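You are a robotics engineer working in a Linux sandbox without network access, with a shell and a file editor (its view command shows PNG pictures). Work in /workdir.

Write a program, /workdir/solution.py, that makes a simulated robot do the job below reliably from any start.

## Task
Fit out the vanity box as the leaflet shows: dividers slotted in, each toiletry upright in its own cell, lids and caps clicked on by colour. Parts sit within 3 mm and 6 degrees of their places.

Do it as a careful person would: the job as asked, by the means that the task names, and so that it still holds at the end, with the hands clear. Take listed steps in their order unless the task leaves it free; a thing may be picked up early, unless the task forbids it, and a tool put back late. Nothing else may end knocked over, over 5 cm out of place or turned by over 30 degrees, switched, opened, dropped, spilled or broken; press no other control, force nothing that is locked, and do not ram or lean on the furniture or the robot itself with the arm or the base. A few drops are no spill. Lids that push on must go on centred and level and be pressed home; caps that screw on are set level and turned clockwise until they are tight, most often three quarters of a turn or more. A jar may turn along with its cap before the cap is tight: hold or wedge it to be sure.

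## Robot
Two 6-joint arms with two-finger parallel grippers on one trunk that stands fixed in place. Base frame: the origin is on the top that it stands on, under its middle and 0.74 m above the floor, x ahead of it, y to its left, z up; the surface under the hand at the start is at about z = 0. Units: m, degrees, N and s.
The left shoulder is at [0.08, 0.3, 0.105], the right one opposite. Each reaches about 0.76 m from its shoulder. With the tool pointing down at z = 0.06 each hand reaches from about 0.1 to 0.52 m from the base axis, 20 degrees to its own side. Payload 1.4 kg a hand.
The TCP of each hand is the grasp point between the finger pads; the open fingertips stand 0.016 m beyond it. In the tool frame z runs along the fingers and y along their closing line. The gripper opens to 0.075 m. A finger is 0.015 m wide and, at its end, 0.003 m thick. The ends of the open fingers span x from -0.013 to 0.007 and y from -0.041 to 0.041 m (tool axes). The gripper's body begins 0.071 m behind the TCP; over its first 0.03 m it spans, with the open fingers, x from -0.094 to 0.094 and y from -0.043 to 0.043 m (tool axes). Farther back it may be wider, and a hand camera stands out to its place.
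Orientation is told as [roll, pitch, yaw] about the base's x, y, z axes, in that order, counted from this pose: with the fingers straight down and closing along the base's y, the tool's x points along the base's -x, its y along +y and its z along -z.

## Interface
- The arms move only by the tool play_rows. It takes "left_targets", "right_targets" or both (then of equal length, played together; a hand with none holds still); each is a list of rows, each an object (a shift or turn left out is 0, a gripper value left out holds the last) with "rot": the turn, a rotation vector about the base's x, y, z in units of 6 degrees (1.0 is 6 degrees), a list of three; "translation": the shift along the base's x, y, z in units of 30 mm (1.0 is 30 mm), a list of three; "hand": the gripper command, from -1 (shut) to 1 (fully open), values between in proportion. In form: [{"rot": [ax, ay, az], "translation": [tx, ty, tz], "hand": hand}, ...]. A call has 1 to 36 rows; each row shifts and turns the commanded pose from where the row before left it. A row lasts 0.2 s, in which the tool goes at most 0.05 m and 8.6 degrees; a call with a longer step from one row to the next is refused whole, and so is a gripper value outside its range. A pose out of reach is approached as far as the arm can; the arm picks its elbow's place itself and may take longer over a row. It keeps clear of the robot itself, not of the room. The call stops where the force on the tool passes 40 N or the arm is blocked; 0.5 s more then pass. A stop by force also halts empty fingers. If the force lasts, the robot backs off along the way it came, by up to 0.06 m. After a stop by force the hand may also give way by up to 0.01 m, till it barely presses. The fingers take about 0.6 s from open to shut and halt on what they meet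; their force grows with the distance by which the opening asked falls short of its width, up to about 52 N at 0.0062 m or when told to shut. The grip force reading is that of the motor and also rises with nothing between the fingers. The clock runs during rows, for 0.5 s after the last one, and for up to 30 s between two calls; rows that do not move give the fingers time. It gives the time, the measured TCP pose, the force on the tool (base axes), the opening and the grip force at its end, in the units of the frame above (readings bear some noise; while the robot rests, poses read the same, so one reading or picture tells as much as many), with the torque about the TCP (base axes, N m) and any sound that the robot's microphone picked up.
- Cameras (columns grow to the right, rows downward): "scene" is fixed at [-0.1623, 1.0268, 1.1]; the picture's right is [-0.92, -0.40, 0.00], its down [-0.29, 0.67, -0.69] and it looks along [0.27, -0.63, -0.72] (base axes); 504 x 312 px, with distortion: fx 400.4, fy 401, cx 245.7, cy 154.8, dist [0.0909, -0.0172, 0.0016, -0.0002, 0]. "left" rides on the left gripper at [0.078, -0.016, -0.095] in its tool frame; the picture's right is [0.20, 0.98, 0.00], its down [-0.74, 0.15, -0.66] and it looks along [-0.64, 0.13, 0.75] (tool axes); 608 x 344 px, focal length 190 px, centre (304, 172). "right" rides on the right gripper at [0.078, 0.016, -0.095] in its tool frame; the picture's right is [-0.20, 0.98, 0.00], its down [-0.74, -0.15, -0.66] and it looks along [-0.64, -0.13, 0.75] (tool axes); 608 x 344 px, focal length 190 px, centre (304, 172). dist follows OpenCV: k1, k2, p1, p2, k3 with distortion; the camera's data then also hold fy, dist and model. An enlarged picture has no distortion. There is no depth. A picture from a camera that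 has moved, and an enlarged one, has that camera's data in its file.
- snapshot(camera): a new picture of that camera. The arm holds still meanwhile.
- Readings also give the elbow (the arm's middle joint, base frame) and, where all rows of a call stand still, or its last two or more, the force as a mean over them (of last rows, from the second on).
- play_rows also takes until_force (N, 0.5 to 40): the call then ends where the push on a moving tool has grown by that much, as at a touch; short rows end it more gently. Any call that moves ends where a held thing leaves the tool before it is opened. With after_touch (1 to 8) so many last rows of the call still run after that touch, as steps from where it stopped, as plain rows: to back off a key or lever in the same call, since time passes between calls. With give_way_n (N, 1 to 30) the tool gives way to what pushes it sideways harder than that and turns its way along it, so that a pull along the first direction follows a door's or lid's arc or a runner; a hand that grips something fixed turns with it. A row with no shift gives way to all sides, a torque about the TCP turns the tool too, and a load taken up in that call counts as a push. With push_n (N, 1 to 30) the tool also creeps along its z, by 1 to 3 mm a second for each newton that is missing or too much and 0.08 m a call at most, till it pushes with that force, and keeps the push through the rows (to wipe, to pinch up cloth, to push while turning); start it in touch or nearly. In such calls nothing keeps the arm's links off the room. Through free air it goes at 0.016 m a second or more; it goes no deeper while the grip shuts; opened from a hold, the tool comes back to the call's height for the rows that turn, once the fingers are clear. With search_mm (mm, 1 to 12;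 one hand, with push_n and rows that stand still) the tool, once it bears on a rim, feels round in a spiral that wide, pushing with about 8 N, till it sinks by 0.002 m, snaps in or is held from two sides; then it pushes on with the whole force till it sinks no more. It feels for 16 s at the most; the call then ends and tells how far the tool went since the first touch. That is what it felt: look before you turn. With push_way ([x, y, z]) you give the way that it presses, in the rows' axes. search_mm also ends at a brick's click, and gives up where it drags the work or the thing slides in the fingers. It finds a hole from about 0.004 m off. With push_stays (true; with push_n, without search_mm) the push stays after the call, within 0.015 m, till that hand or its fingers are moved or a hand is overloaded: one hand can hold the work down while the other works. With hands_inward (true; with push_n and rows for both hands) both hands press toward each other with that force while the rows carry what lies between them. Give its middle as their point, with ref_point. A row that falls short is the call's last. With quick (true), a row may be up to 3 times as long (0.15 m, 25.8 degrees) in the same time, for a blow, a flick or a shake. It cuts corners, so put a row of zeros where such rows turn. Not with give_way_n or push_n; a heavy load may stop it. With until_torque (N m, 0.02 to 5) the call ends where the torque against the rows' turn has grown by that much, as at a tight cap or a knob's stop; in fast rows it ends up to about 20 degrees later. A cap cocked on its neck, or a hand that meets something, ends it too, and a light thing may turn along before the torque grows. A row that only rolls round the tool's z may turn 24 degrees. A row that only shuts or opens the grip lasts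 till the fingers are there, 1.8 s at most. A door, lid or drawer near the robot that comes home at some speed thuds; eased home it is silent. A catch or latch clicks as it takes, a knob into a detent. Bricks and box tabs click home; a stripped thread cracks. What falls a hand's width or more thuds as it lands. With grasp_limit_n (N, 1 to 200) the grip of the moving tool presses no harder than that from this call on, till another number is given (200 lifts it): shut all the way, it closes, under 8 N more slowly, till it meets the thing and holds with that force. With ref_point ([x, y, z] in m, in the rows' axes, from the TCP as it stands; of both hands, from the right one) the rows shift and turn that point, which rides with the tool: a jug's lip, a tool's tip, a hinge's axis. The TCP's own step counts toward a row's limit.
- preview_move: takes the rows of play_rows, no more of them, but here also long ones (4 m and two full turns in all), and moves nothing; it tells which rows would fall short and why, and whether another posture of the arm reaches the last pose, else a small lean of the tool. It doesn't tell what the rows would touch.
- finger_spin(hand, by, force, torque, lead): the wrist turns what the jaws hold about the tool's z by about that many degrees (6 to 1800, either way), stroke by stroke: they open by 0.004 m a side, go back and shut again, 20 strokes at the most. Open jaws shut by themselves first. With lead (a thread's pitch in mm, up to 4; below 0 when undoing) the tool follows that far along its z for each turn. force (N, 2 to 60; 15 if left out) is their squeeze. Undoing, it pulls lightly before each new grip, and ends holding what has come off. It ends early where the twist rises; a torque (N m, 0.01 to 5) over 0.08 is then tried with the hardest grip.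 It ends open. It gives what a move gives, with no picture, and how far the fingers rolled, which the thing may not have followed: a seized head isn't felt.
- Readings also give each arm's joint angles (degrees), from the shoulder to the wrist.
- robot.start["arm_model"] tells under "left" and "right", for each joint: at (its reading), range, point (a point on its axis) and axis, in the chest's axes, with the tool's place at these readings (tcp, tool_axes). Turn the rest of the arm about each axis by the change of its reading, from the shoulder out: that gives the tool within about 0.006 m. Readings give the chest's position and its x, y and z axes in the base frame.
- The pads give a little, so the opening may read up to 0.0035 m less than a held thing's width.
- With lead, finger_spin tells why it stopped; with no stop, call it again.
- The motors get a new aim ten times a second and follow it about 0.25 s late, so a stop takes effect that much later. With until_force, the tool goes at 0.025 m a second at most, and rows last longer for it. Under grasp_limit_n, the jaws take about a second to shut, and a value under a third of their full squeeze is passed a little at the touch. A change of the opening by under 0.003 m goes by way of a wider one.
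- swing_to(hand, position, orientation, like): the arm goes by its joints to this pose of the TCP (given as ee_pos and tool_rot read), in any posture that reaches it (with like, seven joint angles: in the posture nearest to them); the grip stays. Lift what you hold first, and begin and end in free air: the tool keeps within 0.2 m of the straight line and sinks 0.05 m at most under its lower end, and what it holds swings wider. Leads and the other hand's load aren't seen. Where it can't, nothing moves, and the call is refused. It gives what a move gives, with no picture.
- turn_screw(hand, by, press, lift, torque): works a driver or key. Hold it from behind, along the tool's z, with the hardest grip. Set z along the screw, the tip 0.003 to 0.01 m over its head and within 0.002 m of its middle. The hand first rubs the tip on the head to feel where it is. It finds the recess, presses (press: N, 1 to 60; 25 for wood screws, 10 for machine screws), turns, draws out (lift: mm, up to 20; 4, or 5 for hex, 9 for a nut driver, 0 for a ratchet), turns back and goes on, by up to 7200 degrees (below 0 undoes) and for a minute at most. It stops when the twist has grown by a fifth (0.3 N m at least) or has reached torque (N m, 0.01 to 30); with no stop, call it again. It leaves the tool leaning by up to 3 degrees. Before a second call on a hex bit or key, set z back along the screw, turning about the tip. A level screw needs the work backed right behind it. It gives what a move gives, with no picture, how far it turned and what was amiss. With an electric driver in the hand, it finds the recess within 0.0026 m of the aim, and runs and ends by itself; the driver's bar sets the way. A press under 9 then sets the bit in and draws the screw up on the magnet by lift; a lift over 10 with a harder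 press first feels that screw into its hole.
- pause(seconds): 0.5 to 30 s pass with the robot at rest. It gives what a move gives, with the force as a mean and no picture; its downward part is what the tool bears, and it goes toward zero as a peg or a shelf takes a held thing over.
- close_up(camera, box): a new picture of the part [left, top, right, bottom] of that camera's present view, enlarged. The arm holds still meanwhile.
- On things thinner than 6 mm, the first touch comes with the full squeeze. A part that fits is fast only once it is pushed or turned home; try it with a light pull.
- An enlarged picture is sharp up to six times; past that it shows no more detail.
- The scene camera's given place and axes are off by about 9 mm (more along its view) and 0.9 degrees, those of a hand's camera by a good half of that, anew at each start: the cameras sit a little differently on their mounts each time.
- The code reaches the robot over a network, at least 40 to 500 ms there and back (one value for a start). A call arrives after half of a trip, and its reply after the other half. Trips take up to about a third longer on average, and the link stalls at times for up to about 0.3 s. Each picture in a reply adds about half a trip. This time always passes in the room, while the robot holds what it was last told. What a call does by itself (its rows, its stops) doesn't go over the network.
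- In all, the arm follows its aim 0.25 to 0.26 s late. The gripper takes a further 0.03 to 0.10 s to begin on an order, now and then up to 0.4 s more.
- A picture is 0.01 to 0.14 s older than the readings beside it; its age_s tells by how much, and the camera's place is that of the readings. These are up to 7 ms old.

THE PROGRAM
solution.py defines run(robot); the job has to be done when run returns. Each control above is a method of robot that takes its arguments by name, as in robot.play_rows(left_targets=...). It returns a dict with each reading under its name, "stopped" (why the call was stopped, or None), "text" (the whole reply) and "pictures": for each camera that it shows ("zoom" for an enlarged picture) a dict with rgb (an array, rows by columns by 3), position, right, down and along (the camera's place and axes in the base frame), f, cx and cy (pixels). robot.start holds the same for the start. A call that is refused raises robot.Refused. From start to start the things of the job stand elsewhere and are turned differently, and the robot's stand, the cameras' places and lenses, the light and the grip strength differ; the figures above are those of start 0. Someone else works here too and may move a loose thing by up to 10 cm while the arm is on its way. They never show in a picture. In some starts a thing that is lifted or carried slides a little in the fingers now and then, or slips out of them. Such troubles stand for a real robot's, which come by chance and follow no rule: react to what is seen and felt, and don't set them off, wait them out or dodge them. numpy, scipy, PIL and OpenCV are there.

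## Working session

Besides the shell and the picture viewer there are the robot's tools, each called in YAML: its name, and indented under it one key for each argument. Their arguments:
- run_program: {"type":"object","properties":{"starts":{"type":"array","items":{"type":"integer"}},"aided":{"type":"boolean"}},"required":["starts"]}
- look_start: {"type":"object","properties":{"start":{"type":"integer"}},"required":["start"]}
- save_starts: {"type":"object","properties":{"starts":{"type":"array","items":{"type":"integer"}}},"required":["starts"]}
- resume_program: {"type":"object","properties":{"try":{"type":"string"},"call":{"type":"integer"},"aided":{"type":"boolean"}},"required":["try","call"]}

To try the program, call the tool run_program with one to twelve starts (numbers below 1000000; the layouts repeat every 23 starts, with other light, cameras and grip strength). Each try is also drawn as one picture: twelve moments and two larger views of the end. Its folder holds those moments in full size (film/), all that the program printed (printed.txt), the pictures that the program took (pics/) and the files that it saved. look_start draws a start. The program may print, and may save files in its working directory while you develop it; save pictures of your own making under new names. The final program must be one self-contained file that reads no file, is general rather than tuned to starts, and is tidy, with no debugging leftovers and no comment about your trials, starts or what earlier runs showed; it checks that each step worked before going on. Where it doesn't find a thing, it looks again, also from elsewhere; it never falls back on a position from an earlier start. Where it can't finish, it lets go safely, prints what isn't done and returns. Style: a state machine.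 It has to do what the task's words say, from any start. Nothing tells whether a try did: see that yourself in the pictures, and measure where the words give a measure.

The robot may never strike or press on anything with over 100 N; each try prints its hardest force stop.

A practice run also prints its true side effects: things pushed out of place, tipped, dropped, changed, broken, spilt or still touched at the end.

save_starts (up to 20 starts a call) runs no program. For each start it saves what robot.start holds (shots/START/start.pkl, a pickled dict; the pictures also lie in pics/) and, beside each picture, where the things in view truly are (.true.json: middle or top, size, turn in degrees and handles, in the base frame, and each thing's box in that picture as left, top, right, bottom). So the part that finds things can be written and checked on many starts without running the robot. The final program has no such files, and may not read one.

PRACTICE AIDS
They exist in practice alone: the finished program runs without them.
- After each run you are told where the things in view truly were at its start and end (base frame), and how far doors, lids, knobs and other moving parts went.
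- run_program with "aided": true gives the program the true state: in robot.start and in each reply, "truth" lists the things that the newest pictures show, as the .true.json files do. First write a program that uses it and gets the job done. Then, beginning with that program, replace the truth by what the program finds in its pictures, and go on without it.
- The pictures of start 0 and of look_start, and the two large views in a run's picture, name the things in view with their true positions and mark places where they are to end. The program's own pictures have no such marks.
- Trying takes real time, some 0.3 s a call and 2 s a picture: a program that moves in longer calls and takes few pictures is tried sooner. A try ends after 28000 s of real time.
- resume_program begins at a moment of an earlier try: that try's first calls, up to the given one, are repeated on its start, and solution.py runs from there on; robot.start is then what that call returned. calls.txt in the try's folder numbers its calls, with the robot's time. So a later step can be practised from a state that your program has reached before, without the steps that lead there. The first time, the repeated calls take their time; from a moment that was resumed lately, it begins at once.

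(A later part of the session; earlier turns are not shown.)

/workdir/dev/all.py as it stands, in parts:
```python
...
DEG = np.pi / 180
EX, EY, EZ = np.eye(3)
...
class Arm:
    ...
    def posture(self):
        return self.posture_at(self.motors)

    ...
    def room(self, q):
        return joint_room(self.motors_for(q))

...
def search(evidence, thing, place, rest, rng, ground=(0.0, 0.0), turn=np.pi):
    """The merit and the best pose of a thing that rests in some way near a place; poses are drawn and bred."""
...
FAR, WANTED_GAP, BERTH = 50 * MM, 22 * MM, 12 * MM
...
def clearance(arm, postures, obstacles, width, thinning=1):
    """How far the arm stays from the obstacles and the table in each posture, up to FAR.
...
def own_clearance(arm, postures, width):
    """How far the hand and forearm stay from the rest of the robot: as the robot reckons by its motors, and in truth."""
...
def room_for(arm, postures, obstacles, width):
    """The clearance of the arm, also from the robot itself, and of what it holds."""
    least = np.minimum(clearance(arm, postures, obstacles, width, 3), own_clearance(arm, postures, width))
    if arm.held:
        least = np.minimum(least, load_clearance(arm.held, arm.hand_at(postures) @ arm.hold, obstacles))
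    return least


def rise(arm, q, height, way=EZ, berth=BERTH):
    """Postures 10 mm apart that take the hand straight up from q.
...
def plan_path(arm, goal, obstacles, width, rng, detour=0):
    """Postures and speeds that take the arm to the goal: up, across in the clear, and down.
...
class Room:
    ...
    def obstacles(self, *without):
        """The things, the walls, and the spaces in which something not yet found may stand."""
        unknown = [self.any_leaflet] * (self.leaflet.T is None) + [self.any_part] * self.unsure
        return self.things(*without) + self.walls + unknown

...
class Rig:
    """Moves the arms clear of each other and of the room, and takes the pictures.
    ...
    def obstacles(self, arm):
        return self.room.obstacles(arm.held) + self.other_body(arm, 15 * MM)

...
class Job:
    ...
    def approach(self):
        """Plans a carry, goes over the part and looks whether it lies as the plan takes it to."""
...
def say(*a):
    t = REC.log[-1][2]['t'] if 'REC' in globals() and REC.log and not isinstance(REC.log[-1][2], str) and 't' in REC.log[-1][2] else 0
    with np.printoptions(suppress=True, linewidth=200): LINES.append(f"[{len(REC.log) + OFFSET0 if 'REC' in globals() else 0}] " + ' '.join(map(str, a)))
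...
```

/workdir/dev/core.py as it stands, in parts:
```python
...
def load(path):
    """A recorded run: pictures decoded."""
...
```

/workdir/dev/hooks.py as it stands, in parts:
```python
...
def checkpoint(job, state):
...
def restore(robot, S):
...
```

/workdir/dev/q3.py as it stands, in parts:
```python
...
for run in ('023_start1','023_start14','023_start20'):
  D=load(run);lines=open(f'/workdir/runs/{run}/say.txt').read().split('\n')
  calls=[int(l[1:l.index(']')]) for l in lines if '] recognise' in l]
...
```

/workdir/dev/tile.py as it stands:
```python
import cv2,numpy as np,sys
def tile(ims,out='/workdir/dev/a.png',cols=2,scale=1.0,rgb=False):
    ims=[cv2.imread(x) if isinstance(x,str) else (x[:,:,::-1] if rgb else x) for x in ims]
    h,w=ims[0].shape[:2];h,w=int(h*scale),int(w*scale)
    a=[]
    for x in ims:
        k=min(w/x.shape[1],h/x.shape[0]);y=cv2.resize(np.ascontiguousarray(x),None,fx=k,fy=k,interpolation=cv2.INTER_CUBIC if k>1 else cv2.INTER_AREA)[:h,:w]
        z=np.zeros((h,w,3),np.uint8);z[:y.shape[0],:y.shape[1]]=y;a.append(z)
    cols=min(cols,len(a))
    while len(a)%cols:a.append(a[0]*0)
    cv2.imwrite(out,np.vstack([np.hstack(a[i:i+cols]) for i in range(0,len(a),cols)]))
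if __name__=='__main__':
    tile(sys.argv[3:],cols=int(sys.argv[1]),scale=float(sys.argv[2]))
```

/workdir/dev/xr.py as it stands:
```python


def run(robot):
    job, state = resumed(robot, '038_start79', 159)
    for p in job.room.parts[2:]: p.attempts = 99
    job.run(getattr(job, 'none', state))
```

```bash
cd /workdir; awk '/^\[97[0-9]\]/ {f=1} f' runs/044_start92/say.txt | grep -v drift | cut -c1-260 | head -70; cat src/i_paths.py | sed -n 120,222p
```

```text
[970] register 0.71/1852 [-0.7 -0.3 -0.   0.1 -0.1 -0.1]
[972] register 0.85/2238 [-1.1 -0.4  0.2 -0.2 -0.5 -0.2]
[973] inspect ['0.85/1609']
[973] check True [-0.5 -0.3  0.6 -0.5 -0.1 -0. ] TRUE [ 1.  -0.1 -1.8]
[973] == choose t=1408
[973] == approach t=1408
[973] face clay lid left final [7.5 2.1 2.1] lean -25 [ 5.  0. 17.]
[978] recognise ['0.74/898/-0.46/t4', '0.45/640/-0.12/t136', '0.10/638/0.20/t82', '0.68/1018/-0.43/t0', '0.47/1042/-0.48/t180', '0.16/972/-0.24/t90']
[978] == seek t=1423
[978] TROUBLE no place to look from
[978] == recover t=1423
[980] == resume t=1427
[980] == choose t=1427
[980] == seek t=1427
[1014] found face clay lid [0.91 0.83 0.8  0.6  0.42]
[1014] == choose t=1484
[1014] == approach t=1484
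[1014] face clay lid left final [8.7 2.  2.1] lean 25 [-5.  0. 19.]
[1014] TROUBLE no clear way
[1014] == recover t=1484
[1014] == resume t=1484
[1014] == choose t=1484
[1014] == approach t=1484
[1014] face clay lid right final [8.8 2.  2.1] lean 25 [-5.  0. 19.]
[1017] recognise ['0.49/892/-0.73/t0', '0.19/718/-0.64/t15', '0.01/135/-0.14/t88', '0.29/1002/-0.40/t179', '0.11/940/-0.79/t172', '0.54/892/-0.74/t0', '0.54/895/-0.74/t0', '0.06/120/-0.18/t90', '0.34/1005/-0.39/t180', '0.34/1002/-0.68/t180']
[1017] == seek t=1494
[1029] found face clay lid [1.18 1.16 0.98 0.6 ]
[1029] == choose t=1523
[1029] == approach t=1523
[1029] face clay lid left final [11.1  2.6  2.1] lean 45 [-8.  0. 18.]
[1029] TROUBLE no clear way
[1029] == recover t=1523
[1029] == resume t=1523
[1029] == choose t=1523
[1029] == approach t=1523
[1029] face clay lid right  [13.1  2.6  2.1] lean -8 [ 2.  0. 20.]
[1034] recognise ['0.53/902/0.76/t0', '0.38/982/0.86/t175', '0.53/908/0.85/t0', '0.52/905/0.86/t0', '0.37/988/0.84/t175', '0.58/905/0.77/t0', '0.45/1010/0.80/t180', '0.58/905/0.88/t0', '0.58/905/0.83/t0', '0.45/1010/0.81/t180']
[1034] off plan [ -1.4  -0.2  -6.  -10.8  15.8  -0. ]
[1034] face clay lid right final [8.9 2.1 2.1] lean 25 [-5.  0. 19.]
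[1038] recognise ['0.49/922/-0.49/t0', '0.15/580/0.05/t54', '0.33/742/-0.31/t180', '0.10/1008/-0.31/t139', '0.08/920/-0.27/t104', '0.55/915/-0.49/t0', '0.15/1322/-0.67/t90', '0.37/755/-0.38/t180', '0.36/760/-0.27/t180', '0.12/1038/-0.29/t90']
[1038] == seek t=1550
[1049] found face clay lid [0.92 0.86 0.78 0.6  0.33]
[1049] == choose t=1569
[1049] == approach t=1569
[1049] face clay lid right final [8.2 1.8 2.1] lean 25 [-5.  0. 19.]
[1054] recognise ['0.59/822/0.81/t0', '0.36/915/0.87/t175', '0.59/825/0.85/t0', '0.58/830/0.84/t0', '0.50/705/0.96/t168', '0.63/828/0.86/t0', '0.48/935/0.84/t180', '0.64/822/0.85/t0', '0.64/828/0.85/t0', '0.48/938/0.75/t180']
[1054] off plan [ -0.2   0.   -5.8   2.4 -18.7   0. ]
[1054] face clay lid right final [8.9 2.1 2.1] lean 25 [-5.  0. 19.]
[1057] recognise ['0.45/918/-0.85/t0', '0.05/832/-0.25/t51', '0.19/725/-0.40/t143', '0.25/1035/-0.63/t179', '0.08/448/-0.36/t96', '0.50/920/-0.85/t0', '0.13/1428/-0.93/t90', '0.30/1032/-0.81/t180', '0.30/1035/-0.57/t180', '0.12/728/-0.67/t90']
[1057] == seek t=1588
[1062] TROUBLE no place to look from
[1062] == recover t=1599
[1062] == resume t=1599
[1062] == choose t=1599
[1062] == seek t=1599
[1096] found face clay lid [0.6  0.56 0.53 0.47 0.43]
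[1130] found face clay lid [0.66 0.65 0.6  0.56 0.45]
[1130] == choose t=1716
[1130] == review t=1716
[1135] register 0.74/2641 [-2.2  1.7  0.  -0.5 -0.6 -0.3]
[1139] register 0.79/2767 [-0.9 -1.5 -0.7  0.2 -0.6  0.2]
[1145] register 0.69/3000 [-0.8 -2.   0.7  0.  -0.7 -0.2]
[1149] register 0.79/2494 [-3.9  0.7  0.6 -0.2 -0.6 -0.2]
[1152] inspect ['0.85/1212']
[1152] review rose water bottle True [-0.5 -0.8  0.4 -0.3 -0.4 -0. ] TRUE [ 0.9  0.3 -4. ]
[1152] inspect ['0.73/1482']
[1152] review hair oil bottle True [ 0.2 -0.3 -0.2 -0.3  0.  -0. ] TRUE [-0.   0.1 -4. ]
[1152] inspect ['0.62/3225']
[1152] review talc tin True [ 0.8  0.9 -0.1 -0.1  0.  -0. ] TRUE [-1.  -1.2 -0. ]
[1152] inspect ['0.71/1005']
        top = hemmed[0] if len(hemmed) else len(postures)
        clear = np.flatnonzero(room[:top] >= min(WANTED_GAP, room[:top].max()))
        return [postures[:k + 1] for k in sorted({min(clear[0] + more, clear[-1]) for more in (0, 4, 9, 18)})]

    def tucked(q):
        return np.r_[q[0], TUCKED[1:4], q[4:]]

    ups, downs = ways_up(arm.posture), ways_up(goal)
    tries = sorted(([up, [], down] for up in ups for down in downs), key=lambda way: len(way[0]) + len(way[2]))
    for up, down in ((ups[0], downs[0]), (ups[-1], downs[-1])):
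        a, b = up[-1], down[-1]
        tries += [[up, vias, down] for vias in ([tucked((a + b) / 2)], [tucked(a), tucked(b)], [tucked(a)], [tucked(b)])]
    if detour:
        tries = []
    for k in range(80):
        up, down = ups[rng.integers(len(ups))], downs[rng.integers(len(downs))]
        ends = [up[-1], down[-1]] if k % 2 else [(up[-1] + down[-1]) / 2]
        vias = [q + (tucked(q) - q) * rng.uniform() + rng.normal(0, [0.2, 0.2, 0.3, 0.4, 0.3, 0.5]) for q in ends]
        if arm.room(np.array(vias)).min() > 3 * DEG:
            tries.append([up, vias, down])
    best = None
    for up, vias, down in tries:
        keys = [up[-1], *vias, down[-1]]
        across = np.vstack([up[-1:]] + [between(a, b) for a, b in zip(keys, keys[1:])])
        room = free(across)
        gone = np.r_[0, np.cumsum(norm(np.diff(arm.hand_at(across)[:, :3, 3], axis=0)))]
        wanted = np.minimum(WANTED_GAP, np.minimum(room[0] + 0.15 * gone, room[-1] + 0.15 * (gone[-1] - gone)) - MM)
        lack = (wanted - room).max() + (arm.room(across).min() < min(0, arm.room(across[0])))
        if best is None or lack < best[0]:
            best = lack, up, across, down
        if lack <= 0:
            break
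    lack, up, across, down = best
    if lack > 0.6 * WANTED_GAP:
        raise Trouble("no clear way")
    speeds = np.r_[[0.45] * (len(up) - 1), [1.0 if lack <= 0 else 0.5] * (len(across) - 1), [0.45] * (len(down) - 1)]
    return np.vstack([up[1:], across[1:], down[-2::-1] if len(down) > 1 else down[:0]]), speeds


def viewpoint(arm, points, obstacles, hiders, rng, distance=0.25, elevation=55, unlike=(), facing=()):
    """A posture from which the hand's camera sees the points, and what is amiss with it as a cost.

    unlike lists postures to differ from, facing the directions from which the points are best seen.
    """
    count, target = 8000, points.mean(0)
    rising = np.clip(rng.normal(elevation, 14, count), 12, 88) * DEG
    bearing = rng.uniform(-np.pi, np.pi, count)
    away = distance * np.exp(rng.normal(0, 0.25, count))
    sight = spin(2, bearing) @ spin(1, np.pi / 2 + rising) @ spin(2, rng.uniform(-np.pi, np.pi, count))
    R = sight @ spin(0, -rng.uniform(12, 32, count) * DEG) @ spin(1, rng.normal(0, 14, count) * DEG)
    cameras = pose(target - away[:, None] * sight[..., 2], R)
    postures = arm.posture_for(cameras @ inv(arm.mount))
    good = arm.room(postures) > 5 * DEG
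    postures, cameras = postures[good], cameras[good]
    X = np.einsum("nkj,nji->nki", points - cameras[:, None, :3, 3], cameras[:, :3, :3])
    framed = (np.abs(project(X, arm.focal, 0)) < arm.size / 2 - 8).all(-1)
    cost = (3 * (1 - framed.mean(1)) + np.abs(np.log(away[good] / distance)) + np.abs(rising[good] / DEG - elevation) / 40
            + 0.12 * norm(postures - arm.posture))
    if len(unlike):
        cost -= np.minimum(cdist(postures, np.array(unlike)).min(1), 1.5)
    if len(facing):
        cost += 2 * (1 - (unit(cameras[:, :3, 3] - target) @ np.transpose(facing)).max(1))
    order = []
    for batch in np.array_split(np.argsort(cost), 1 + len(cost) // 80):
        if len(order) < 25:
            order += list(batch[room_for(arm, postures[batch], obstacles, arm.width) > WANTED_GAP])
    order = np.array(order[:30], int)
    if not len(order):
        if distance > 0.9:
            raise Trouble("no place to look from")
        return viewpoint(arm, points, obstacles, hiders, rng, 1.25 * distance, max(25, elevation - 8), unlike, facing)
    for k in order:
        eye, hand = cameras[k, :3, 3], cameras[k] @ inv(arm.mount)
        depth = cast(hiders + hand_things(arm.side, hand, arm.width), eye, unit(points - eye))[1]
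        cost[k] += 3 * np.mean(framed[k] & (depth < norm(points - eye) - 8 * MM))
    return postures[order[cost[order].argmin()]], cost[order].min()


def lookout(arm, cells, need, obstacles, hiders, rng):
    """The posture that shows the most of the cells that need to be seen, and how well it shows each."""
    def quality(cameras):
        X = np.einsum("nkj,nji->nki", cells - cameras[:, None, :3, 3], cameras[:, :3, :3])
        uv, distance = project(X, arm.focal, arm.centre), norm(X)
        framed = ((uv > 10) & (uv < arm.size - 10)).all(-1)
        u, v = (np.clip(uv, 0, arm.size - 1) // 8).astype(int).transpose(2, 0, 1)
        return framed * open_sight[v, u] * np.minimum(1, 0.4 / distance) ** 2 * np.minimum(1, 1.3 * cameras[:, 2:3, 3] / distance)

    uv = np.stack(np.meshgrid(*(np.arange(4, n + 8, 8) for n in arm.size)), -1)
    rays = unit(np.dstack([(uv - arm.centre) / arm.focal, np.ones(uv.shape[:2])])) @ arm.mount[:3, :3].T
    hidden = cast(hand_things(arm.side, np.eye(4), arm.width), arm.mount[:3, 3], rays.reshape(-1, 3))[0] >= 0
    open_sight = 1 - cv2.dilate(np.uint8(hidden).reshape(uv.shape[:2]), np.ones((3, 3)))
    postures = rng.uniform([-100, -60, 30, 130, 45, -110], [100, 40, 150, 235, 135, 110], (3000, 6)) * DEG
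    postures[:, 3] -= postures[:, 1] + postures[:, 2]
    postures = postures[arm.room(postures) > 5 * DEG]
    postures = postures[room_for(arm, postures, obstacles, arm.width) > WANTED_GAP][:700]
    cameras = arm.hand_at(postures) @ arm.mount
    shown, effort = quality(cameras), 1 + 0.06 * norm(postures - arm.posture)
    best = np.argsort(-shown @ need / effort)[:40]
    for k in best:
        to = cells - cameras[k, :3, 3]
        shown[k] *= cast(hiders + [arm.limbs(postures[k])], cameras[k, :3, 3], unit(to))[1] > norm(to)
    k = best[(shown[best] @ need / effort[best]).argmax()]
    return postures[k], shown[k]
```

```bash
cd /workdir; cat > dev/z2.py <<'EOF'
import re,glob,sys,collections,ast
S=collections.defaultdict(list);T=collections.Counter()
for f in sorted(glob.glob('/workdir/runs/0[34]*_start*/say.txt')):
    name=None
    for l in open(f):
        m=re.match(r'\[(\d+)\] ([a-z ]+?) (left|right) (final)? ?\[',l)
        if m: name=m[2]
        m=re.match(r'\[(\d+)\] recognise (\[.*\])',l)
        if m:
            tr=[tuple(map(float,x.split('/')[:3])) for x in ast.literal_eval(m[2])]
            L=max(t[1] for t in tr)+1
            b=max(tr,key=lambda e:(e[0]-.3)*e[1]/L+.5*e[2])
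            S[name].append((round(b[0]+b[2],2),b[0],b[2],f.split('/')[-2],m[1]))
        m=re.search(r'TROUBLE (.*)',l)
        if m: T[m[1][:60]]+=1
for n,v in S.items():
    v.sort();print(n,len(v),[f"{x[1]}/{x[2]} {x[3][:3]}_{x[3][9:]}@{x[4]}" for x in v[:5]])
print(len(glob.glob('/workdir/runs/0[34]*_start*/say.txt')));print(T.most_common())
EOF
python3 dev/z2.py; sed -n 60,120p src/i_paths.py; sed -n 1,60p src/i_paths.py
```

```text
long divider 64 ['0.55/0.02 038_78@99', '0.51/0.1 044_90@97', '0.71/0.02 044_89@96', '0.81/0.05 037_73@94', '0.83/0.03 031_62@163']
short divider 74 ['0.45/-0.08 031_62@211', '0.65/-0.11 037_74@251', '0.65/0.09 041_85@332', '0.66/0.08 041_85@376', '0.68/0.07 041_85@353']
rose water bottle 44 ['0.73/0.29 037_77@322', '0.67/0.36 031_69@299', '0.77/0.27 031_63@313', '0.76/0.32 031_65@418', '0.75/0.36 044_88@325']
hair oil bottle 44 ['0.5/0.24 036_66@719', '0.61/0.2 044_91@339', '0.81/-0.0 037_77@361', '0.6/0.28 038_80@340', '0.72/0.21 044_86@333']
talc tin 36 ['0.61/0.1 031_64@413', '0.5/0.23 038_80@381', '0.61/0.14 044_87@397', '0.71/0.08 038_81@380', '0.72/0.12 037_77@400']
hair oil cap 50 ['0.0/-0.02 038_82@428', '0.05/-0.01 044_93@414', '0.45/-0.14 037_76@435', '0.55/-0.19 038_81@451', '0.9/-0.41 037_77@443']
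rose water cap 59 ['0.82/-0.51 037_75@479', '0.73/0.25 044_92@510', '0.86/0.27 038_79@584', '0.7/0.46 044_93@541', '0.82/0.38 037_76@552']
cotton bud tub 44 ['0.78/-0.12 037_76@576', '0.72/0.23 038_84@547', '0.73/0.28 038_84@550', '0.71/0.33 038_85@627', '0.68/0.38 038_85@633']
sandal soap carton 47 ['0.78/0.43 037_73@583', '0.92/0.3 038_78@588', '0.95/0.29 038_78@586', '0.9/0.41 036_66@642', '0.79/0.53 037_73@574']
henna carton 50 ['0.36/0.3 044_89@647', '0.92/0.24 038_78@658', '0.64/0.54 031_66@667', '0.89/0.35 044_86@674', '0.93/0.32 044_91@1012']
cold cream pot 47 ['0.04/-0.16 044_86@739', '0.78/0.04 031_65@748', '0.94/-0.12 037_75@659', '0.97/-0.13 037_70@765', '0.92/-0.02 044_87@675']
balm pot 37 ['0.86/0.12 037_70@804', '0.88/0.12 044_93@713', '0.82/0.21 038_80@720', '0.86/0.22 037_74@815', '0.9/0.22 031_65@786']
face clay pot 45 ['0.65/-0.17 031_66@793', '0.66/0.01 038_78@786', '0.66/0.01 038_81@854', '0.86/-0.13 037_75@743', '0.58/0.19 037_76@860']
cold cream lid 36 ['0.0/0.0 037_73@797', '0.8/0.23 031_62@929', '0.97/0.31 031_65@865', '1.0/0.46 037_75@784', '1.0/0.53 044_88@813']
balm lid 36 ['0.05/-0.02 031_66@878', '0.96/-0.28 037_77@891', '1.05/0.07 044_93@890', '0.98/0.87 038_80@843', '0.92/0.94 038_82@846']
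face clay lid 46 ['0.08/-0.36 044_92@1057', '0.01/-0.14 044_92@1017', '0.0/0.0 031_63@933', '0.0/0.0 044_86@986', '0.84/-0.68 037_76@1018']
41
[('no clear way', 31), ('something holds the hand back', 8), ('it sticks in its slots', 7), ('the fingers do not get round it', 7), ('no place to look from', 5), ('the box is not where it was', 5), ('the robot would not get there', 2), ('as it is held, there is no room for the fingers', 1), ('the robot did not get there', 1), ('the part does not show in the fingers', 1), ('stopped in row 3 (right hand): the arm was blocked; the comm', 1), ('its pose is unclear', 1), ('there is no room for the hand', 1), ('stopped in row 5 (left hand): the held thing left the tool; ', 1)]
    return np.minimum(least[:len(postures)], least[len(postures):] + 6 * MM)


def load_clearance(thing, poses, obstacles):
    """How far a thing stays from the obstacles and the table at each pose."""
    points = apply(poses, np.vstack([thing.shape.skin[0][:110], thing.shape.corners[::1 + len(thing.shape.corners) // 50]]))
    return np.minimum(gaps(points, np.zeros(points.shape[1]), obstacles), points[..., 2].min(1))


def room_for(arm, postures, obstacles, width):
    """The clearance of the arm, also from the robot itself, and of what it holds."""
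    least = np.minimum(clearance(arm, postures, obstacles, width, 3), own_clearance(arm, postures, width))
    if arm.held:
        least = np.minimum(least, load_clearance(arm.held, arm.hand_at(postures) @ arm.hold, obstacles))
    return least


def rise(arm, q, height, way=EZ, berth=BERTH):
    """Postures 10 mm apart that take the hand straight up from q.

    Only as far as the arm needs that, the hand leans outward, or slides within the plane of its fingers to give the
    robot's body a berth.
    """
    T, postures = arm.hand_at(q), [q]
    wrist = apply(T, -TCP_FROM_WRIST) - shoulder_axis(arm.side)
    axis, across, lean, slide = unit(np.cross(wrist, EZ)), unit(np.cross(T[:3, 1], EZ)), 0.0, 0.0
    for up in np.arange(0.01, height + 1e-6, 0.01):
        leans, found = lean + np.arange(0, 9, 1.0) * DEG, []
        turns = np.array([rot(axis * a) for a in leans]) @ T[:3, :3]
        for aside in slide + np.array([0, 4, -4, 8, -8, 12, -12]) * MM:
            options = arm.posture_for(pose(T[:3, 3] + up * way + aside * across, turns))
            for k in np.flatnonzero(arm.room(options) > min(2 * DEG, arm.room(q)))[:1]:
                gap = own_clearance(arm, options[k:k + 1], max(arm.width, 0.06))[0]
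                found.append((min(gap, berth) - 0.1 * abs(aside - slide), gap, leans[k], aside, options[k]))
            if not found or found[-1][1] >= berth:
                break
        if not found:
            break
        _, _, lean, slide, posture = max(found, key=lambda each: each[0])
        postures.append(posture)
    return np.array(postures)


def between(a, b):
    count = int(np.abs(b - a).max() / (3 * DEG)) + 1
    return a + (b - a) * np.arange(1, count + 1)[:, None] / count


def plan_path(arm, goal, obstacles, width, rng, detour=0):
    """Postures and speeds that take the arm to the goal: up, across in the clear, and down.

    A detour is a random way, and the higher its number, the wider the berth it gives the robot's body.
    """
    def free(postures):
        return room_for(arm, postures, obstacles, width)

    def ways_up(q):
        postures = rise(arm, q, 0.18, EZ, (1 + detour) * BERTH)
        room = free(postures)
        hemmed = np.flatnonzero(room < min(room[0] - 2 * MM, 6 * MM))
        top = hemmed[0] if len(hemmed) else len(postures)
# ---------------------------------------------------------------- clearance, paths and places to look from

FAR, WANTED_GAP, BERTH = 50 * MM, 22 * MM, 12 * MM
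TUCKED = np.array([0, -45, 120, 55, 90, 0]) * DEG
RESTS = np.array([(turn, -42, 112, 75, 90, 0) for turn in (0, -20, -40, -60)] + [(0, -45, 65, 70, 90, 0)]) * DEG

# The robot keeps its arms out of these capsules (two ends and a radius): the mast, its foot, and each shoulder with its foot.
KEEP_OUT = [(np.array(a) * MM, np.array(b) * MM, radius * MM) for a, b, radius in
            [((23, 0, 50), (-187, 0, 500), 25), ((0, 0, 0), (0, 0, 36), 56)]
            + [((60, y, 90), (60, y, 98), 68) for y in (-300, 300)] + [((65, y - 78, 40), (65, y + 78, 40), 40) for y in (-300, 300)]]


def segment_distance(points, a, b):
    along = np.clip(np.sum((points - a) * (b - a), -1) / np.sum((b - a) ** 2, -1), 0, 1)
    return norm(points - a - along[..., None] * (b - a))


def gaps(centres, radii, obstacles):
    """For sets of balls (sets, balls, 3): how far each set stays from the obstacles, up to FAR."""
    least = np.full(len(centres), FAR)
    flat, sizes = centres.reshape(-1, 3), np.tile(radii, len(centres))
    if not len(flat):
        return least
    low, high = flat.min(0) - radii.max() - FAR, flat.max(0) + radii.max() + FAR
    for thing in obstacles:
        corners = thing.corners
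        bottom, top = corners.min(0), corners.max(0)
        if (bottom < high).all() and (top > low).all():
            near = np.flatnonzero(flat[:, 2] - sizes < top[2] + FAR / 2)
            near = near[(np.abs(flat[near] - (bottom + top) / 2) - sizes[near, None] < (top - bottom + FAR) / 2).all(1)]
            if len(near):
                np.minimum.at(least, near // len(radii), thing.distance(flat[near]) - sizes[near])
    return least


def clearance(arm, postures, obstacles, width, thinning=1):
    """How far the arm stays from the obstacles and the table in each posture, up to FAR.

    The links and the bulk of the hand count as larger than they are, the fingers do not.
    """
    centres, radii = hand_balls(arm.side, round(width / MM))
    keep = (radii > 0) | (np.arange(len(radii)) // 2 % thinning == 0)
    hand = apply(arm.hand_at(postures), centres[keep])
    links = apply(arm.base, link_balls(arm.side, postures))
    balls, sizes = np.concatenate([hand, links[:, 3:]], 1), np.r_[radii[keep], LINK_RADII[3:] + 4 * MM]
    return np.minimum(gaps(balls, sizes, obstacles), (balls[..., 2] - sizes).min(1))


def own_clearance(arm, postures, width):
    """How far the hand and forearm stay from the rest of the robot: as the robot reckons by its motors, and in truth."""
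    (centres, radii), angles = hand_balls(arm.side, round(width / MM)), np.concatenate([arm.motors_for(postures), postures])
    keep = (radii > 0) | (np.arange(len(radii)) % 13 < 2)
    hand, links = apply(forward(arm.side, angles), centres[keep]), link_balls(arm.side, angles)
    balls, sizes = np.concatenate([hand, links[:, 9:]], 1), np.r_[radii[keep], LINK_RADII[9:] - 7 * MM]
    least = np.minimum((segment_distance(hand, links[:, :1], links[:, 6:7]) - radii[keep]).min(1),
                       segment_distance(hand[:, -1], links[:, 7], links[:, 12])) - 0.045
    near = balls[..., 0].min(1) < 0.22
    for a, b, radius in KEEP_OUT:
        least[near] = np.minimum(least[near], (segment_distance(balls[near], a, b) - sizes).min(1) - radius)
    return np.minimum(least[:len(postures)], least[len(postures):] + 6 * MM)
```

```bash
cd /workdir; grep -B3 "no clear way" runs/03[78]_start*/say.txt runs/044_start*/say.txt | grep -v drift | grep -B1 "no clear" | grep -v "^--" | cut -c6-150; cat dev/core.py; cat build.sh res.sh; cat dev/xa.py
```

```text
037_start70/say.txt-[443] talc tin right final [3.9 0.8 1.1] lean 8 [-2.  0. 67.]
037_start70/say.txt:[443] TROUBLE no clear way
037_start71/say.txt-[335] rose water bottle left final [8.  3.  1.5] lean -45 [ 8.  0. 60.]
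037_start71/say.txt:[335] TROUBLE no clear way
037_start71/say.txt-[858] balm lid left final [6.3 2.2 2. ] lean 0 [ 0.  0. 18.]
037_start71/say.txt:[858] TROUBLE no clear way
037_start73/say.txt-[788] cold cream lid left final [6.4 2.1 2. ] lean 0 [ 0.  0. 18.]
037_start73/say.txt:[788] TROUBLE no clear way
037_start73/say.txt-[791] cold cream lid left final [7.7 2.1 2. ] lean 16 [-3.  0. 20.]
037_start73/say.txt:[791] TROUBLE no clear way
037_start73/say.txt-[791] cold cream lid left final [10.   2.1  2. ] lean 25 [-5.  0. 20.]
037_start73/say.txt:[791] TROUBLE no clear way
037_start74/say.txt-[342] hair oil bottle left  [16.2  3.5  1.1] lean 125 [-9.  0. 34.]
037_start74/say.txt:[342] TROUBLE no clear way
037_start76/say.txt-[1011] face clay lid left final [9.9 4.6 2. ] lean -35 [ 6.  0. 18.]
037_start76/say.txt:[1011] TROUBLE no clear way
037_start76/say.txt-[1013] face clay lid left final [13.9  4.6  2. ] lean -35 [ 6.  0. 18.]
037_start76/say.txt:[1013] TROUBLE no clear way
038_start79/say.txt-[473] hair oil cap left final [6.2 1.7 1.4] lean -16 [ 3.  0. 20.]
038_start79/say.txt:[473] TROUBLE no clear way
038_start79/say.txt-[823] face clay pot left final [7.  0.8 3.4] lean 8 [-2.  0. 49.]
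038_start79/say.txt:[823] TROUBLE no clear way
038_start81/say.txt:[45] TROUBLE no clear way
038_start81/say.txt-[418] hair oil cap left final [5.5 1.5 1.4] lean -8 [ 2.  0. 20.]
038_start81/say.txt:[418] TROUBLE no clear way
038_start85/say.txt-[551] rose water cap left final [6.9 1.5 1.2] lean 35 [-6.  0. 21.]
038_start85/say.txt:[551] TROUBLE no clear way
038_start85/say.txt-[551] rose water cap left final [9.  1.5 1.2] lean 35 [-6.  0. 21.]
038_start85/say.txt:[551] TROUBLE no clear way
044_start89/say.txt-[434] hair oil cap left final [5.8 1.6 1.3] lean -16 [ 3.  0. 20.]
044_start89/say.txt:[434] TROUBLE no clear way
044_start89/say.txt-[505] rose water cap left final [6.8 1.5 1.2] lean 35 [-6.  0. 21.]
044_start89/say.txt:[505] TROUBLE no clear way
044_start89/say.txt-[737] balm pot right final [7.2 0.8 2.7] lean 25 [-5.  0. 48.]
044_start89/say.txt:[737] TROUBLE no clear way
044_start89/say.txt-[923] face clay lid left final [11.7  5.9  2. ] lean -45 [ 8.  0. 18.]
044_start89/say.txt:[923] TROUBLE no clear way
044_start89/say.txt-[937] == carry t=1342
044_start89/say.txt:[937] TROUBLE no clear way
044_start92/say.txt-[510] rose water cap left final [17.3  5.9  1.3] lean -45 [ 8.  0. 24.]
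044_start92/say.txt:[510] TROUBLE no clear way
044_start92/say.txt-[742] cold cream pot left final [10.4  0.8  2.8] lean 55 [-9.  0. 49.]
044_start92/say.txt:[742] TROUBLE no clear way
044_start92/say.txt-[804] balm pot left final [7.3 2.2 2.8] lean 35 [-6.  0. 48.]
044_start92/say.txt:[804] TROUBLE no clear way
044_start92/say.txt-[1014] face clay lid left final [8.7 2.  2.1] lean 25 [-5.  0. 19.]
044_start92/say.txt:[1014] TROUBLE no clear way
044_start92/say.txt-[1029] face clay lid left final [11.1  2.6  2.1] lean 45 [-8.  0. 18.]
044_start92/say.txt:[1029] TROUBLE no clear way
044_start93/say.txt-[367] talc tin right final [3.9 0.8 1.1] lean 8 [-2.  0. 67.]
044_start93/say.txt:[367] TROUBLE no clear way
import glob,os,sys,pickle
sys.path.insert(0,'/workdir/dev')
from tile import tile
exec(compile(''.join(open(f).read() for f in sorted(glob.glob('/workdir/src/*.py'))+['/workdir/dev/hooks.py']),'/workdir/dev/all.py','exec'))
open('/workdir/dev/all.py','w').write(''.join(open(f).read() for f in sorted(glob.glob('/workdir/src/*.py'))+['/workdir/dev/hooks.py']))
np.set_printoptions(suppress=True,linewidth=170,precision=3)
def picT(c): 
    U,_,V=np.linalg.svd(np.array([c['right'],c['down'],c['along']]).T); return pose(c['position'],U@V)
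def readT(r,side): return pose(r[side+'_ee_pos'],Rotation.from_euler('xyz',r[side+'_tool_rot'],degrees=True).as_matrix()@np.diag([-1.,1,-1]))
def draw(view,things,world,scale=2,gamma=0.8):
    im=cv2.resize(np.uint8(255*(view.rgb/255)**gamma),None,fx=scale,fy=scale,interpolation=cv2.INTER_CUBIC)
    for t in things:
        P,uv,ac,pa,_=expected_edges(view,t,world,500)
        for u in uv: cv2.circle(im,tuple(np.int32(np.round(((u+0.5)*scale-0.5)*16))),12,(255,0,255),-1,cv2.LINE_AA,4)
    return im
class Lazy(dict):
    def __init__(s,p,path): super().__init__(p);s.path=path
    def __getitem__(s,k):
        v=super().__getitem__(k)
        if k!='rgb': return v
        f=open(s.path+'/pics.bin','rb');f.seek(v[0]);return cv2.imdecode(np.frombuffer(f.read(v[1]),np.uint8),1)
def load(path):
    """A recorded run: pictures decoded."""
    if not os.path.exists(path): path=sorted(glob.glob(f'/workdir/runs/{path}*'))[0]
    D=pickle.load(open(path+'/log.pkl','rb'))
    for r in [D['start']]+[e[2] for e in D['log']]:
        if not isinstance(r,str):
            for k,p in r['pictures'].items():
                if isinstance(p['rgb'],tuple): r['pictures'][k]=Lazy(p,path)
                else: p['rgb']=cv2.imdecode(p['rgb'],1)
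    return D
class Replay:
    """Answers the program's calls from a recorded run."""
    class Refused(Exception): pass
    class End(BaseException): pass
    def __init__(s,D,upto=None): s.start,s.log,s.i,s.upto=D['start'],D['log'],0,upto or len(D['log'])
    def __getattr__(s,name):
        def call(**k):
            if s.i>=s.upto or s.log[s.i][0]!=name: raise s.End(f'{s.i} {name}')
            r=s.log[s.i][2];s.i+=1
            if isinstance(r,str): raise s.Refused(r)
            return r
        return call
U6=np.r_[[1e3]*3,[1/DEG]*3]
def truth(s):
    import json
    T={}
    for c in ['scene','left','right']:
        for t in json.load(open(f'/workdir/shots/{s%23}/pics/000_{c}.true.json'))['things']: T[(t['name'],tuple(t['centre']))]=t
    return list(T.values())
def views_of(D,tags=('cal','survey','wall')):
    link=Link(Replay(D));arms={s:Arm(link,s) for s in SIDES};end=D['notes'][-1];V=[]
    for a,e,w in zip(arms.values(),end['errors'],end['white']): a.errors,a.white=e,w
    for n in D['notes']:
        if n['tag'] in tags:
            a=arms[n['side']];p=list(D['log'][n['call']][2]['pictures'].values())[0]
            v=View(p['rgb'],p['f'],(p['cx']-.5,p['cy']-.5),a.camera_for(n['motors'],a.errors),a.white)
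            v.hiders=hand_things(a.side,v.T@inv(a.mount),n.get('width',0.075));v.tag=n['tag'];V.append(v)
    return V,end['box']
def rectify(V,origin,ex,ey,nx,ny):
    P=origin+np.arange(nx)[None,:,None]*ex+np.arange(ny)[:,None,None]*ey;S=[]
    for v in V:
        e=Evidence(v,v.hiders);uv=v.project(P);r,c=e.pixels(uv);ok=v.inside(uv)&(cv2.erode(e.depth,np.ones((3,3)))[r//4,c//4]>8)
        S.append(np.where(ok[...,None],sample(v.rgb,uv)/v.white*140,np.nan))
    import warnings;warnings.simplefilter('ignore')
    return np.uint8(np.clip(np.nan_to_num(np.nanmedian(S,0)),0,255))
def track(path):
    """Per moving call: index, side, aims per row (joints), motors before and after, reply."""
    D=pickle.load(open(sorted(glob.glob(f'/workdir/runs/{path}'))[-1]+'/log.pkl','rb')) if isinstance(path,str) else path
    r=D['start'];off=D.get('offset',0);S=pickle.loads(D['states'][min(D['states'])]) if D.get('states') else dict(aims={s:readT(r,s) for s in SIDES},reading=r);aims=dict(S['aims']);r=S['reading'];out=[]
    for i,(name,k,rep,_) in enumerate(D['log']):
        if isinstance(rep,str) or 'left_ee_pos' not in rep or name=='preview_move': continue
        if name=='swing_to': aims[k['hand']]=readT({k['hand']+'_ee_pos':k['position'],k['hand']+'_tool_rot':k['orientation']},k['hand'])
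        for side in SIDES:
            if side+'_targets' in k:
                A=[aims[side]]
                for row in k[side+'_targets']: A.append(nudged(A[-1],np.r_[np.array(row.get('translation',[0,0,0]))*.03,np.array(row.get('rot',[0,0,0]))*6*DEG]))
                aims[side]=A[-1];out.append((i+1+off,side,inverse(side,np.array(A)),inverse(side,readT(r,side)),inverse(side,readT(rep,side)),rep))
        for s in SIDES:
            if rep['stopped'] or 'now the measured one' in rep['text'] or s+' hand out of reach' in rep['text']: aims[s]=readT(rep,s)
        r=rep
    return out
#!/bin/bash
# build.sh -> final solution.py ;  build.sh dev [extra.py ...] -> development build with hooks and the recorder
cd /workdir; if [ $# = 0 ]; then cat src/*.py | grep -v '  # dev$' > solution.py; else shift; cat src/*.py dev/hooks.py "$@" dev/recorder.py > solution.py; fi
python3 -c "import ast;ast.parse(open('/workdir/solution.py').read())"
#!/bin/bash
# res.sh FOLDER CALL [stop after part index] [state] -> dev build that resumes there
cat > /workdir/dev/xr.py <<EOT


def run(robot):
    job, state = resumed(robot, '$1', $2)
    for p in job.room.parts[${3:-99}:]: p.attempts = 99
    job.run(getattr(job, '${4:-none}', state))
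EOT
/workdir/build.sh dev /workdir/dev/xr.py
ATTEMPTS, TROUBLES = 8, 12
```

```bash
cd /workdir/dev; cat hooks.py; cat > z3.py <<'EOF'
"""Why is there no clear way?  Re-plans the first moves of approach at a checkpoint."""
from core import *
import core,re
class Rob:
    class Refused(Exception): pass
class R: log=[]
class Stop_(BaseException): pass
core.REC=R;core.checkpoint=lambda j,s:None;core.say=lambda *a:None
def why(arm,Q,obst,width):
    out=[]
    for t in obst:
        c=clearance(arm,Q,[t],width,3)
        if c.min()<0.02: out.append((t.name,round(c.min()*1e3)))
    return sorted(set(out),key=lambda x:x[1])[:4],'own',round(own_clearance(arm,Q,width).min()*1e3)
for spec in sys.argv[1:]:
    run,call=spec.split('@');call=int(call)
    D=pickle.load(open(sorted(glob.glob(f'/workdir/runs/{run}'))[0]+'/log.pkl','rb'))
    c=max(k for k in D['states'] if k<=call)
    job,state=restore(Rob(),pickle.loads(D['states'][c]))
    print('==',spec,c,state.__name__,[(a.side,(a.posture/DEG).round()) for a in job.arms])
    job.part=job.part or next(p for p in job.room.parts if not p.placed)
    job.part.shunned=job.part.shunned[:-1] if state.__name__!='x' else []
    def go(s,arm,q,opening=None):
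        width=arm.width if opening is None else max(arm.width,opening)
        ob=s.obstacles(arm)
        try: P=plan_path(arm,q,ob,width,s.rng);res='ok'
        except Trouble: res='FAIL'
        up=rise(arm,q,0.18,EZ,BERTH);up0=rise(arm,arm.posture,0.18,EZ,BERTH)
        print('  go',arm.side,(q/DEG).round(),res,'| from',why(arm,arm.posture[None],ob,width),(room_for(arm,up0,ob,width)*1e3).round()[::2],'| to',why(arm,q[None],ob,width),(room_for(arm,up,ob,width)*1e3).round()[::2], why(arm,up,ob,width))
        if opening is not None or res=='FAIL': raise Stop_
    Rig.go=go
    try: job.approach()
    except Stop_: pass
    except Exception as e: print('  EXC',repr(e))
EOF
python3 z3.py 044_start92@1014 044_start92@1029 044_start92@804 044_start92@742 044_start92@510 044_start93@367 044_start89@434 044_start89@505 044_start89@737 044_start89@923 038_start79@473 038_start79@823 037_start73@788 2>&1 | cut -c1-330
```

```text
# ---- development hooks
U6 = np.r_[[1e3] * 3, [1 / DEG] * 3]
LINES = []
def say(*a):
    t = REC.log[-1][2]['t'] if 'REC' in globals() and REC.log and not isinstance(REC.log[-1][2], str) and 't' in REC.log[-1][2] else 0
    with np.printoptions(suppress=True, linewidth=200): LINES.append(f"[{len(REC.log) + OFFSET0 if 'REC' in globals() else 0}] " + ' '.join(map(str, a)))
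OFFSET0 = 0
def true_error(job, part):
    tr = job.rig.link.reading.get('truth')
    if not tr: return ''
    tr = tr['things'] if isinstance(tr, dict) else tr
    box = [t for t in tr if t['name'] == 'vanity box']; mine = [t for t in tr if t['name'] == part.name]
    if box: job.true_box = flat_pose(*box[0]['centre'][:2], box[0]['yaw'] * DEG)
    if not mine or not hasattr(job, 'true_box'): return 'no truth'
    want = apply((part.host.home @ part.home) if part.host else part.home, part.middle)
    e = min((apply(inv(job.true_box), np.array(t['centre'])) - want for t in mine), key=norm)
    return f'TRUE {(e / MM).round(1)}'
STATES = {}
def checkpoint(job, state):
    import pickle
    room = job.room; things = [room.box, room.leaflet] + room.boards + room.parts
    leg = job.leg and {**job.leg.__dict__, 'arm': job.arms.index(job.leg.arm)}
    STATES[len(REC.log) + OFFSET0] = pickle.dumps(dict(state=state.__name__, T=[x.T for x in things], back=room.back, right=room.right, unsure=room.unsure,
        parts=[(p.placed, p.attempts, p.top_known, p.lost) for p in room.parts], witness=job.witness and job.arms.index(job.witness), snaps=(job.rig.link.snaps, job.snaps), part=job.part and room.parts.index(job.part), leg=leg, seen=getattr(job, 'seen', None),
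        arms=[dict(errors=a.errors, white=a.white, given_mount=a.given_mount, focal=a.focal, centre=a.centre, size=a.size, drift=a.drift, hold=a.hold, held=a.held and room.parts.index(a.held)) for a in job.arms],
        aims=job.rig.link.aims, reading={k: v for k, v in job.rig.link.reading.items() if k not in ('pictures', 'truth')}))
    say('==', state.__name__, f"t={job.rig.link.reading['t']:.0f}")
    open('say.txt', 'w').write('\n'.join(LINES))
def restore(robot, S):
    class Proxy:
        Refused = robot.Refused
        start = {**S['reading'], 'pictures': {s: dict(position=[0, 0, 0], right=EX, down=EY, along=EZ, f=1, cx=1, cy=1, rgb=np.zeros((2, 2, 3))) for s in SIDES}}
        def __getattr__(s, n): return getattr(robot, n)
    job = Job(Proxy()); room = job.room; room.bound(S['back'], S['right']); room.unsure = S['unsure']
    for x, T in zip([room.box, room.leaflet] + room.boards + room.parts, S['T']): x.T = T
    for p, x in zip(room.parts, S['parts']): p.placed, p.attempts, p.top_known, p.lost = (*x, p.top_known, False)[:4]
    for p in room.parts:
        if p.host and p.placed: p.host.wear_cover()
    job.witness = None if S.get('witness') is None else job.arms[S['witness']]; job.rig.link.snaps, job.snaps = S.get('snaps', (0, 0))
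    for a, d in zip(job.arms, S['arms']): a.__dict__.update(d); a.held = None if d['held'] is None else room.parts[d['held']]
    job.rig.link.aims = S['aims']; job.part = None if S['part'] is None else room.parts[S['part']]; job.seen = S['seen']
    if S['leg']: job.leg = Leg.__new__(Leg); job.leg.__dict__.update(S['leg']); job.leg.arm = job.arms[S['leg']['arm']]
    return job, getattr(job, S['state'])

def resumed(robot, folder, call):
    global OFFSET0
    import pickle
    OFFSET0 = call
    return restore(robot, pickle.loads(pickle.load(open(f'/workdir/runs/{folder}/log.pkl', 'rb'))['states'][call]))
== 044_start92@1014 1014 approach [('left', array([ -0., -42., 112.,  75.,  90.,   0.])), ('right', array([ 68.,  -5.,  79.,  78.,  66., 110.]))]
  go right [  0. -45.  65.  70.  90.   0.] FAIL | from ([], 'own', 123) [50. 50. 50. 50. 50. 50. 50. 50. 50. 50.] | to ([], 'own', 127) [50.] ([], 'own', 127)
== 044_start92@1029 1029 approach [('left', array([68., 23., 68., 65., 72., 54.])), ('right', array([ -1., -42., 112.,  75.,  90.,  -1.]))]
  go right [  0. -45.  65.  70.  90.   0.] FAIL | from ([], 'own', 40) [40. 47. 50. 50. 50. 50. 50.] | to ([], 'own', 127) [50.] ([], 'own', 127)
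== 044_start92@804 804 recover [('left', array([ 4., 15., 95., 75., 82., 56.])), ('right', array([ 81.,  20.,  83.,  38., 129.,  91.]))]
  go right [  0. -45.  65.  70.  90.   0.] FAIL | from ([], 'own', 56) [21. 22. 23. 26. 26. 28. 31. 33. 31. 31.] | to ([], 'own', 127) [50.] ([], 'own', 127)
== 044_start92@742 742 approach [('left', array([-20.,  -8., 116.,  74.,  64.,  93.])), ('right', array([ 68.,  34.,  65.,  57.,  79., -22.]))]
  go right [  0. -45.  65.  70.  90.   0.] FAIL | from ([('henna carton', 10), ('sandal soap carton', 13)], 'own', 102) [10. 23. 50. 43. 42. 50. 50. 50. 50. 50.] | to ([], 'own', 127) [50.] ([], 'own', 127)
== 044_start92@510 510 approach [('left', array([ -0., -42., 112.,  75.,  90.,   0.])), ('right', array([  -9.,  -28.,  140.,   62.,   56., -101.]))]
  go right [  0. -45.  65.  70.  90.   0.] FAIL | from ([('wall', 11), ('cotton bud tub', 20)], 'own', 45) [11. 11. 11. 11. 11. 11. 12. 12. 13. 13.] | to ([], 'own', 127) [50.] ([], 'own', 127)
== 044_start93@367 367 approach [('left', array([ 46.,  31.,  64.,  72.,  80., -34.])), ('right', array([ 32., -28., 136.,  34.,  80.,  68.]))]
  go left [  0. -45.  65.  70.  90.   0.] FAIL | from ([], 'own', 135) [22. 26. 34. 26. 24. 26. 50. 50. 50. 50.] | to ([], 'own', 128) [50.] ([], 'own', 128)
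== 044_start89@434 434 approach [('left', array([ -0., -42., 112.,  75.,  90.,   0.])), ('right', array([ 63.,   8., 118.,  76., 120., -49.]))]
  go right [  0. -45.  65.  70.  90.   0.] FAIL | from ([('henna carton', 13)], 'own', 100) [13. 23. 50. 50. 50. 50. 50. 50. 50. 50.] | to ([], 'own', 130) [50.] ([], 'own', 130)
== 044_start89@505 505 recover [('left', array([-11., -14., 103.,  66.,  64., -11.])), ('right', array([59., 47., 38., 63., 91.,  3.]))]
  go right [  0. -45.  65.  70.  90.   0.] FAIL | from ([], 'own', 138) [29. 50. 50. 50. 50. 50. 50. 50. 50. 50.] | to ([], 'own', 130) [50.] ([], 'own', 130)
== 044_start89@737 737 recover [('left', array([-57.,  -0., 132.,  80.,  48.,  53.])), ('right', array([ 78.,  40.,  64.,  39., 114.,  29.]))]
  go left [  0. -42. 112.  75.  90.   0.] FAIL | from ([], 'own', 67) [31. 30. 31. 28. 22. 16. 13. 18. 26. 34.] | to ([('arm', -43), ('hand', -11), ('finger', 3)], 'own', 47) [-43. -42. -32. -17.  -4.   6.  17.] ([('arm', -44), ('hand', -11), ('finger', 3)], 'own', 47)
== 044_start89@923 923 recover [('left', array([  48.,  -17.,  122.,   75.,   89., -104.])), ('right', array([ 40.,  47.,  49.,  83.,  29., -37.]))]
  go right [  0. -45.  65.  70.  90.   0.] FAIL | from ([], 'own', 130) [42. 34. 27. 24. 14.  3. -4. -7. -5.  3.] | to ([], 'own', 130) [50.] ([], 'own', 130)
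== 038_start79@473 473 approach [('left', array([ -1., -41., 112.,  74.,  89.,  -1.])), ('right', array([ 53.,  18., 103.,  78., 118., -53.]))]
  go right [  0. -45.  65.  70.  90.   0.] FAIL | from ([('sandal soap carton', 17)], 'own', 107) [17. 50. 50. 50. 50. 50. 50. 50. 50. 50.] | to ([], 'own', 128) [50.] ([], 'own', 128)
== 038_start79@823 823 approach [('left', array([ 14., -44., 139.,  39.,  76.,  61.])), ('right', array([ 52.,  45.,  51.,  64.,  77., -30.]))]
  go right [  0. -45.  65.  70.  90.   0.] FAIL | from ([('cold cream pot', 10), ('finger', 12), ('sandal soap carton', 14), ('finger', 19)], 'own', 142) [10. 22. 20. 17. 21. 32. 38. 36. 50. 50.] | to ([], 'own', 128) [50.] ([], 'own', 128)
== 037_start73@788 788 recover [('left', array([-11.,  19., 126.,  73.,  22.,  89.])), ('right', array([  63.,   34.,   70.,   72.,  106., -101.]))]
  go right [  0. -45.  65.  70.  90.   0.] FAIL | from ([('henna carton', 15), ('sandal soap carton', 17)], 'own', 129) [15. 24. 50. 50. 50. 50. 50. 50. 50. 50.] | to ([], 'own', 127) [50.] ([], 'own', 127)
```

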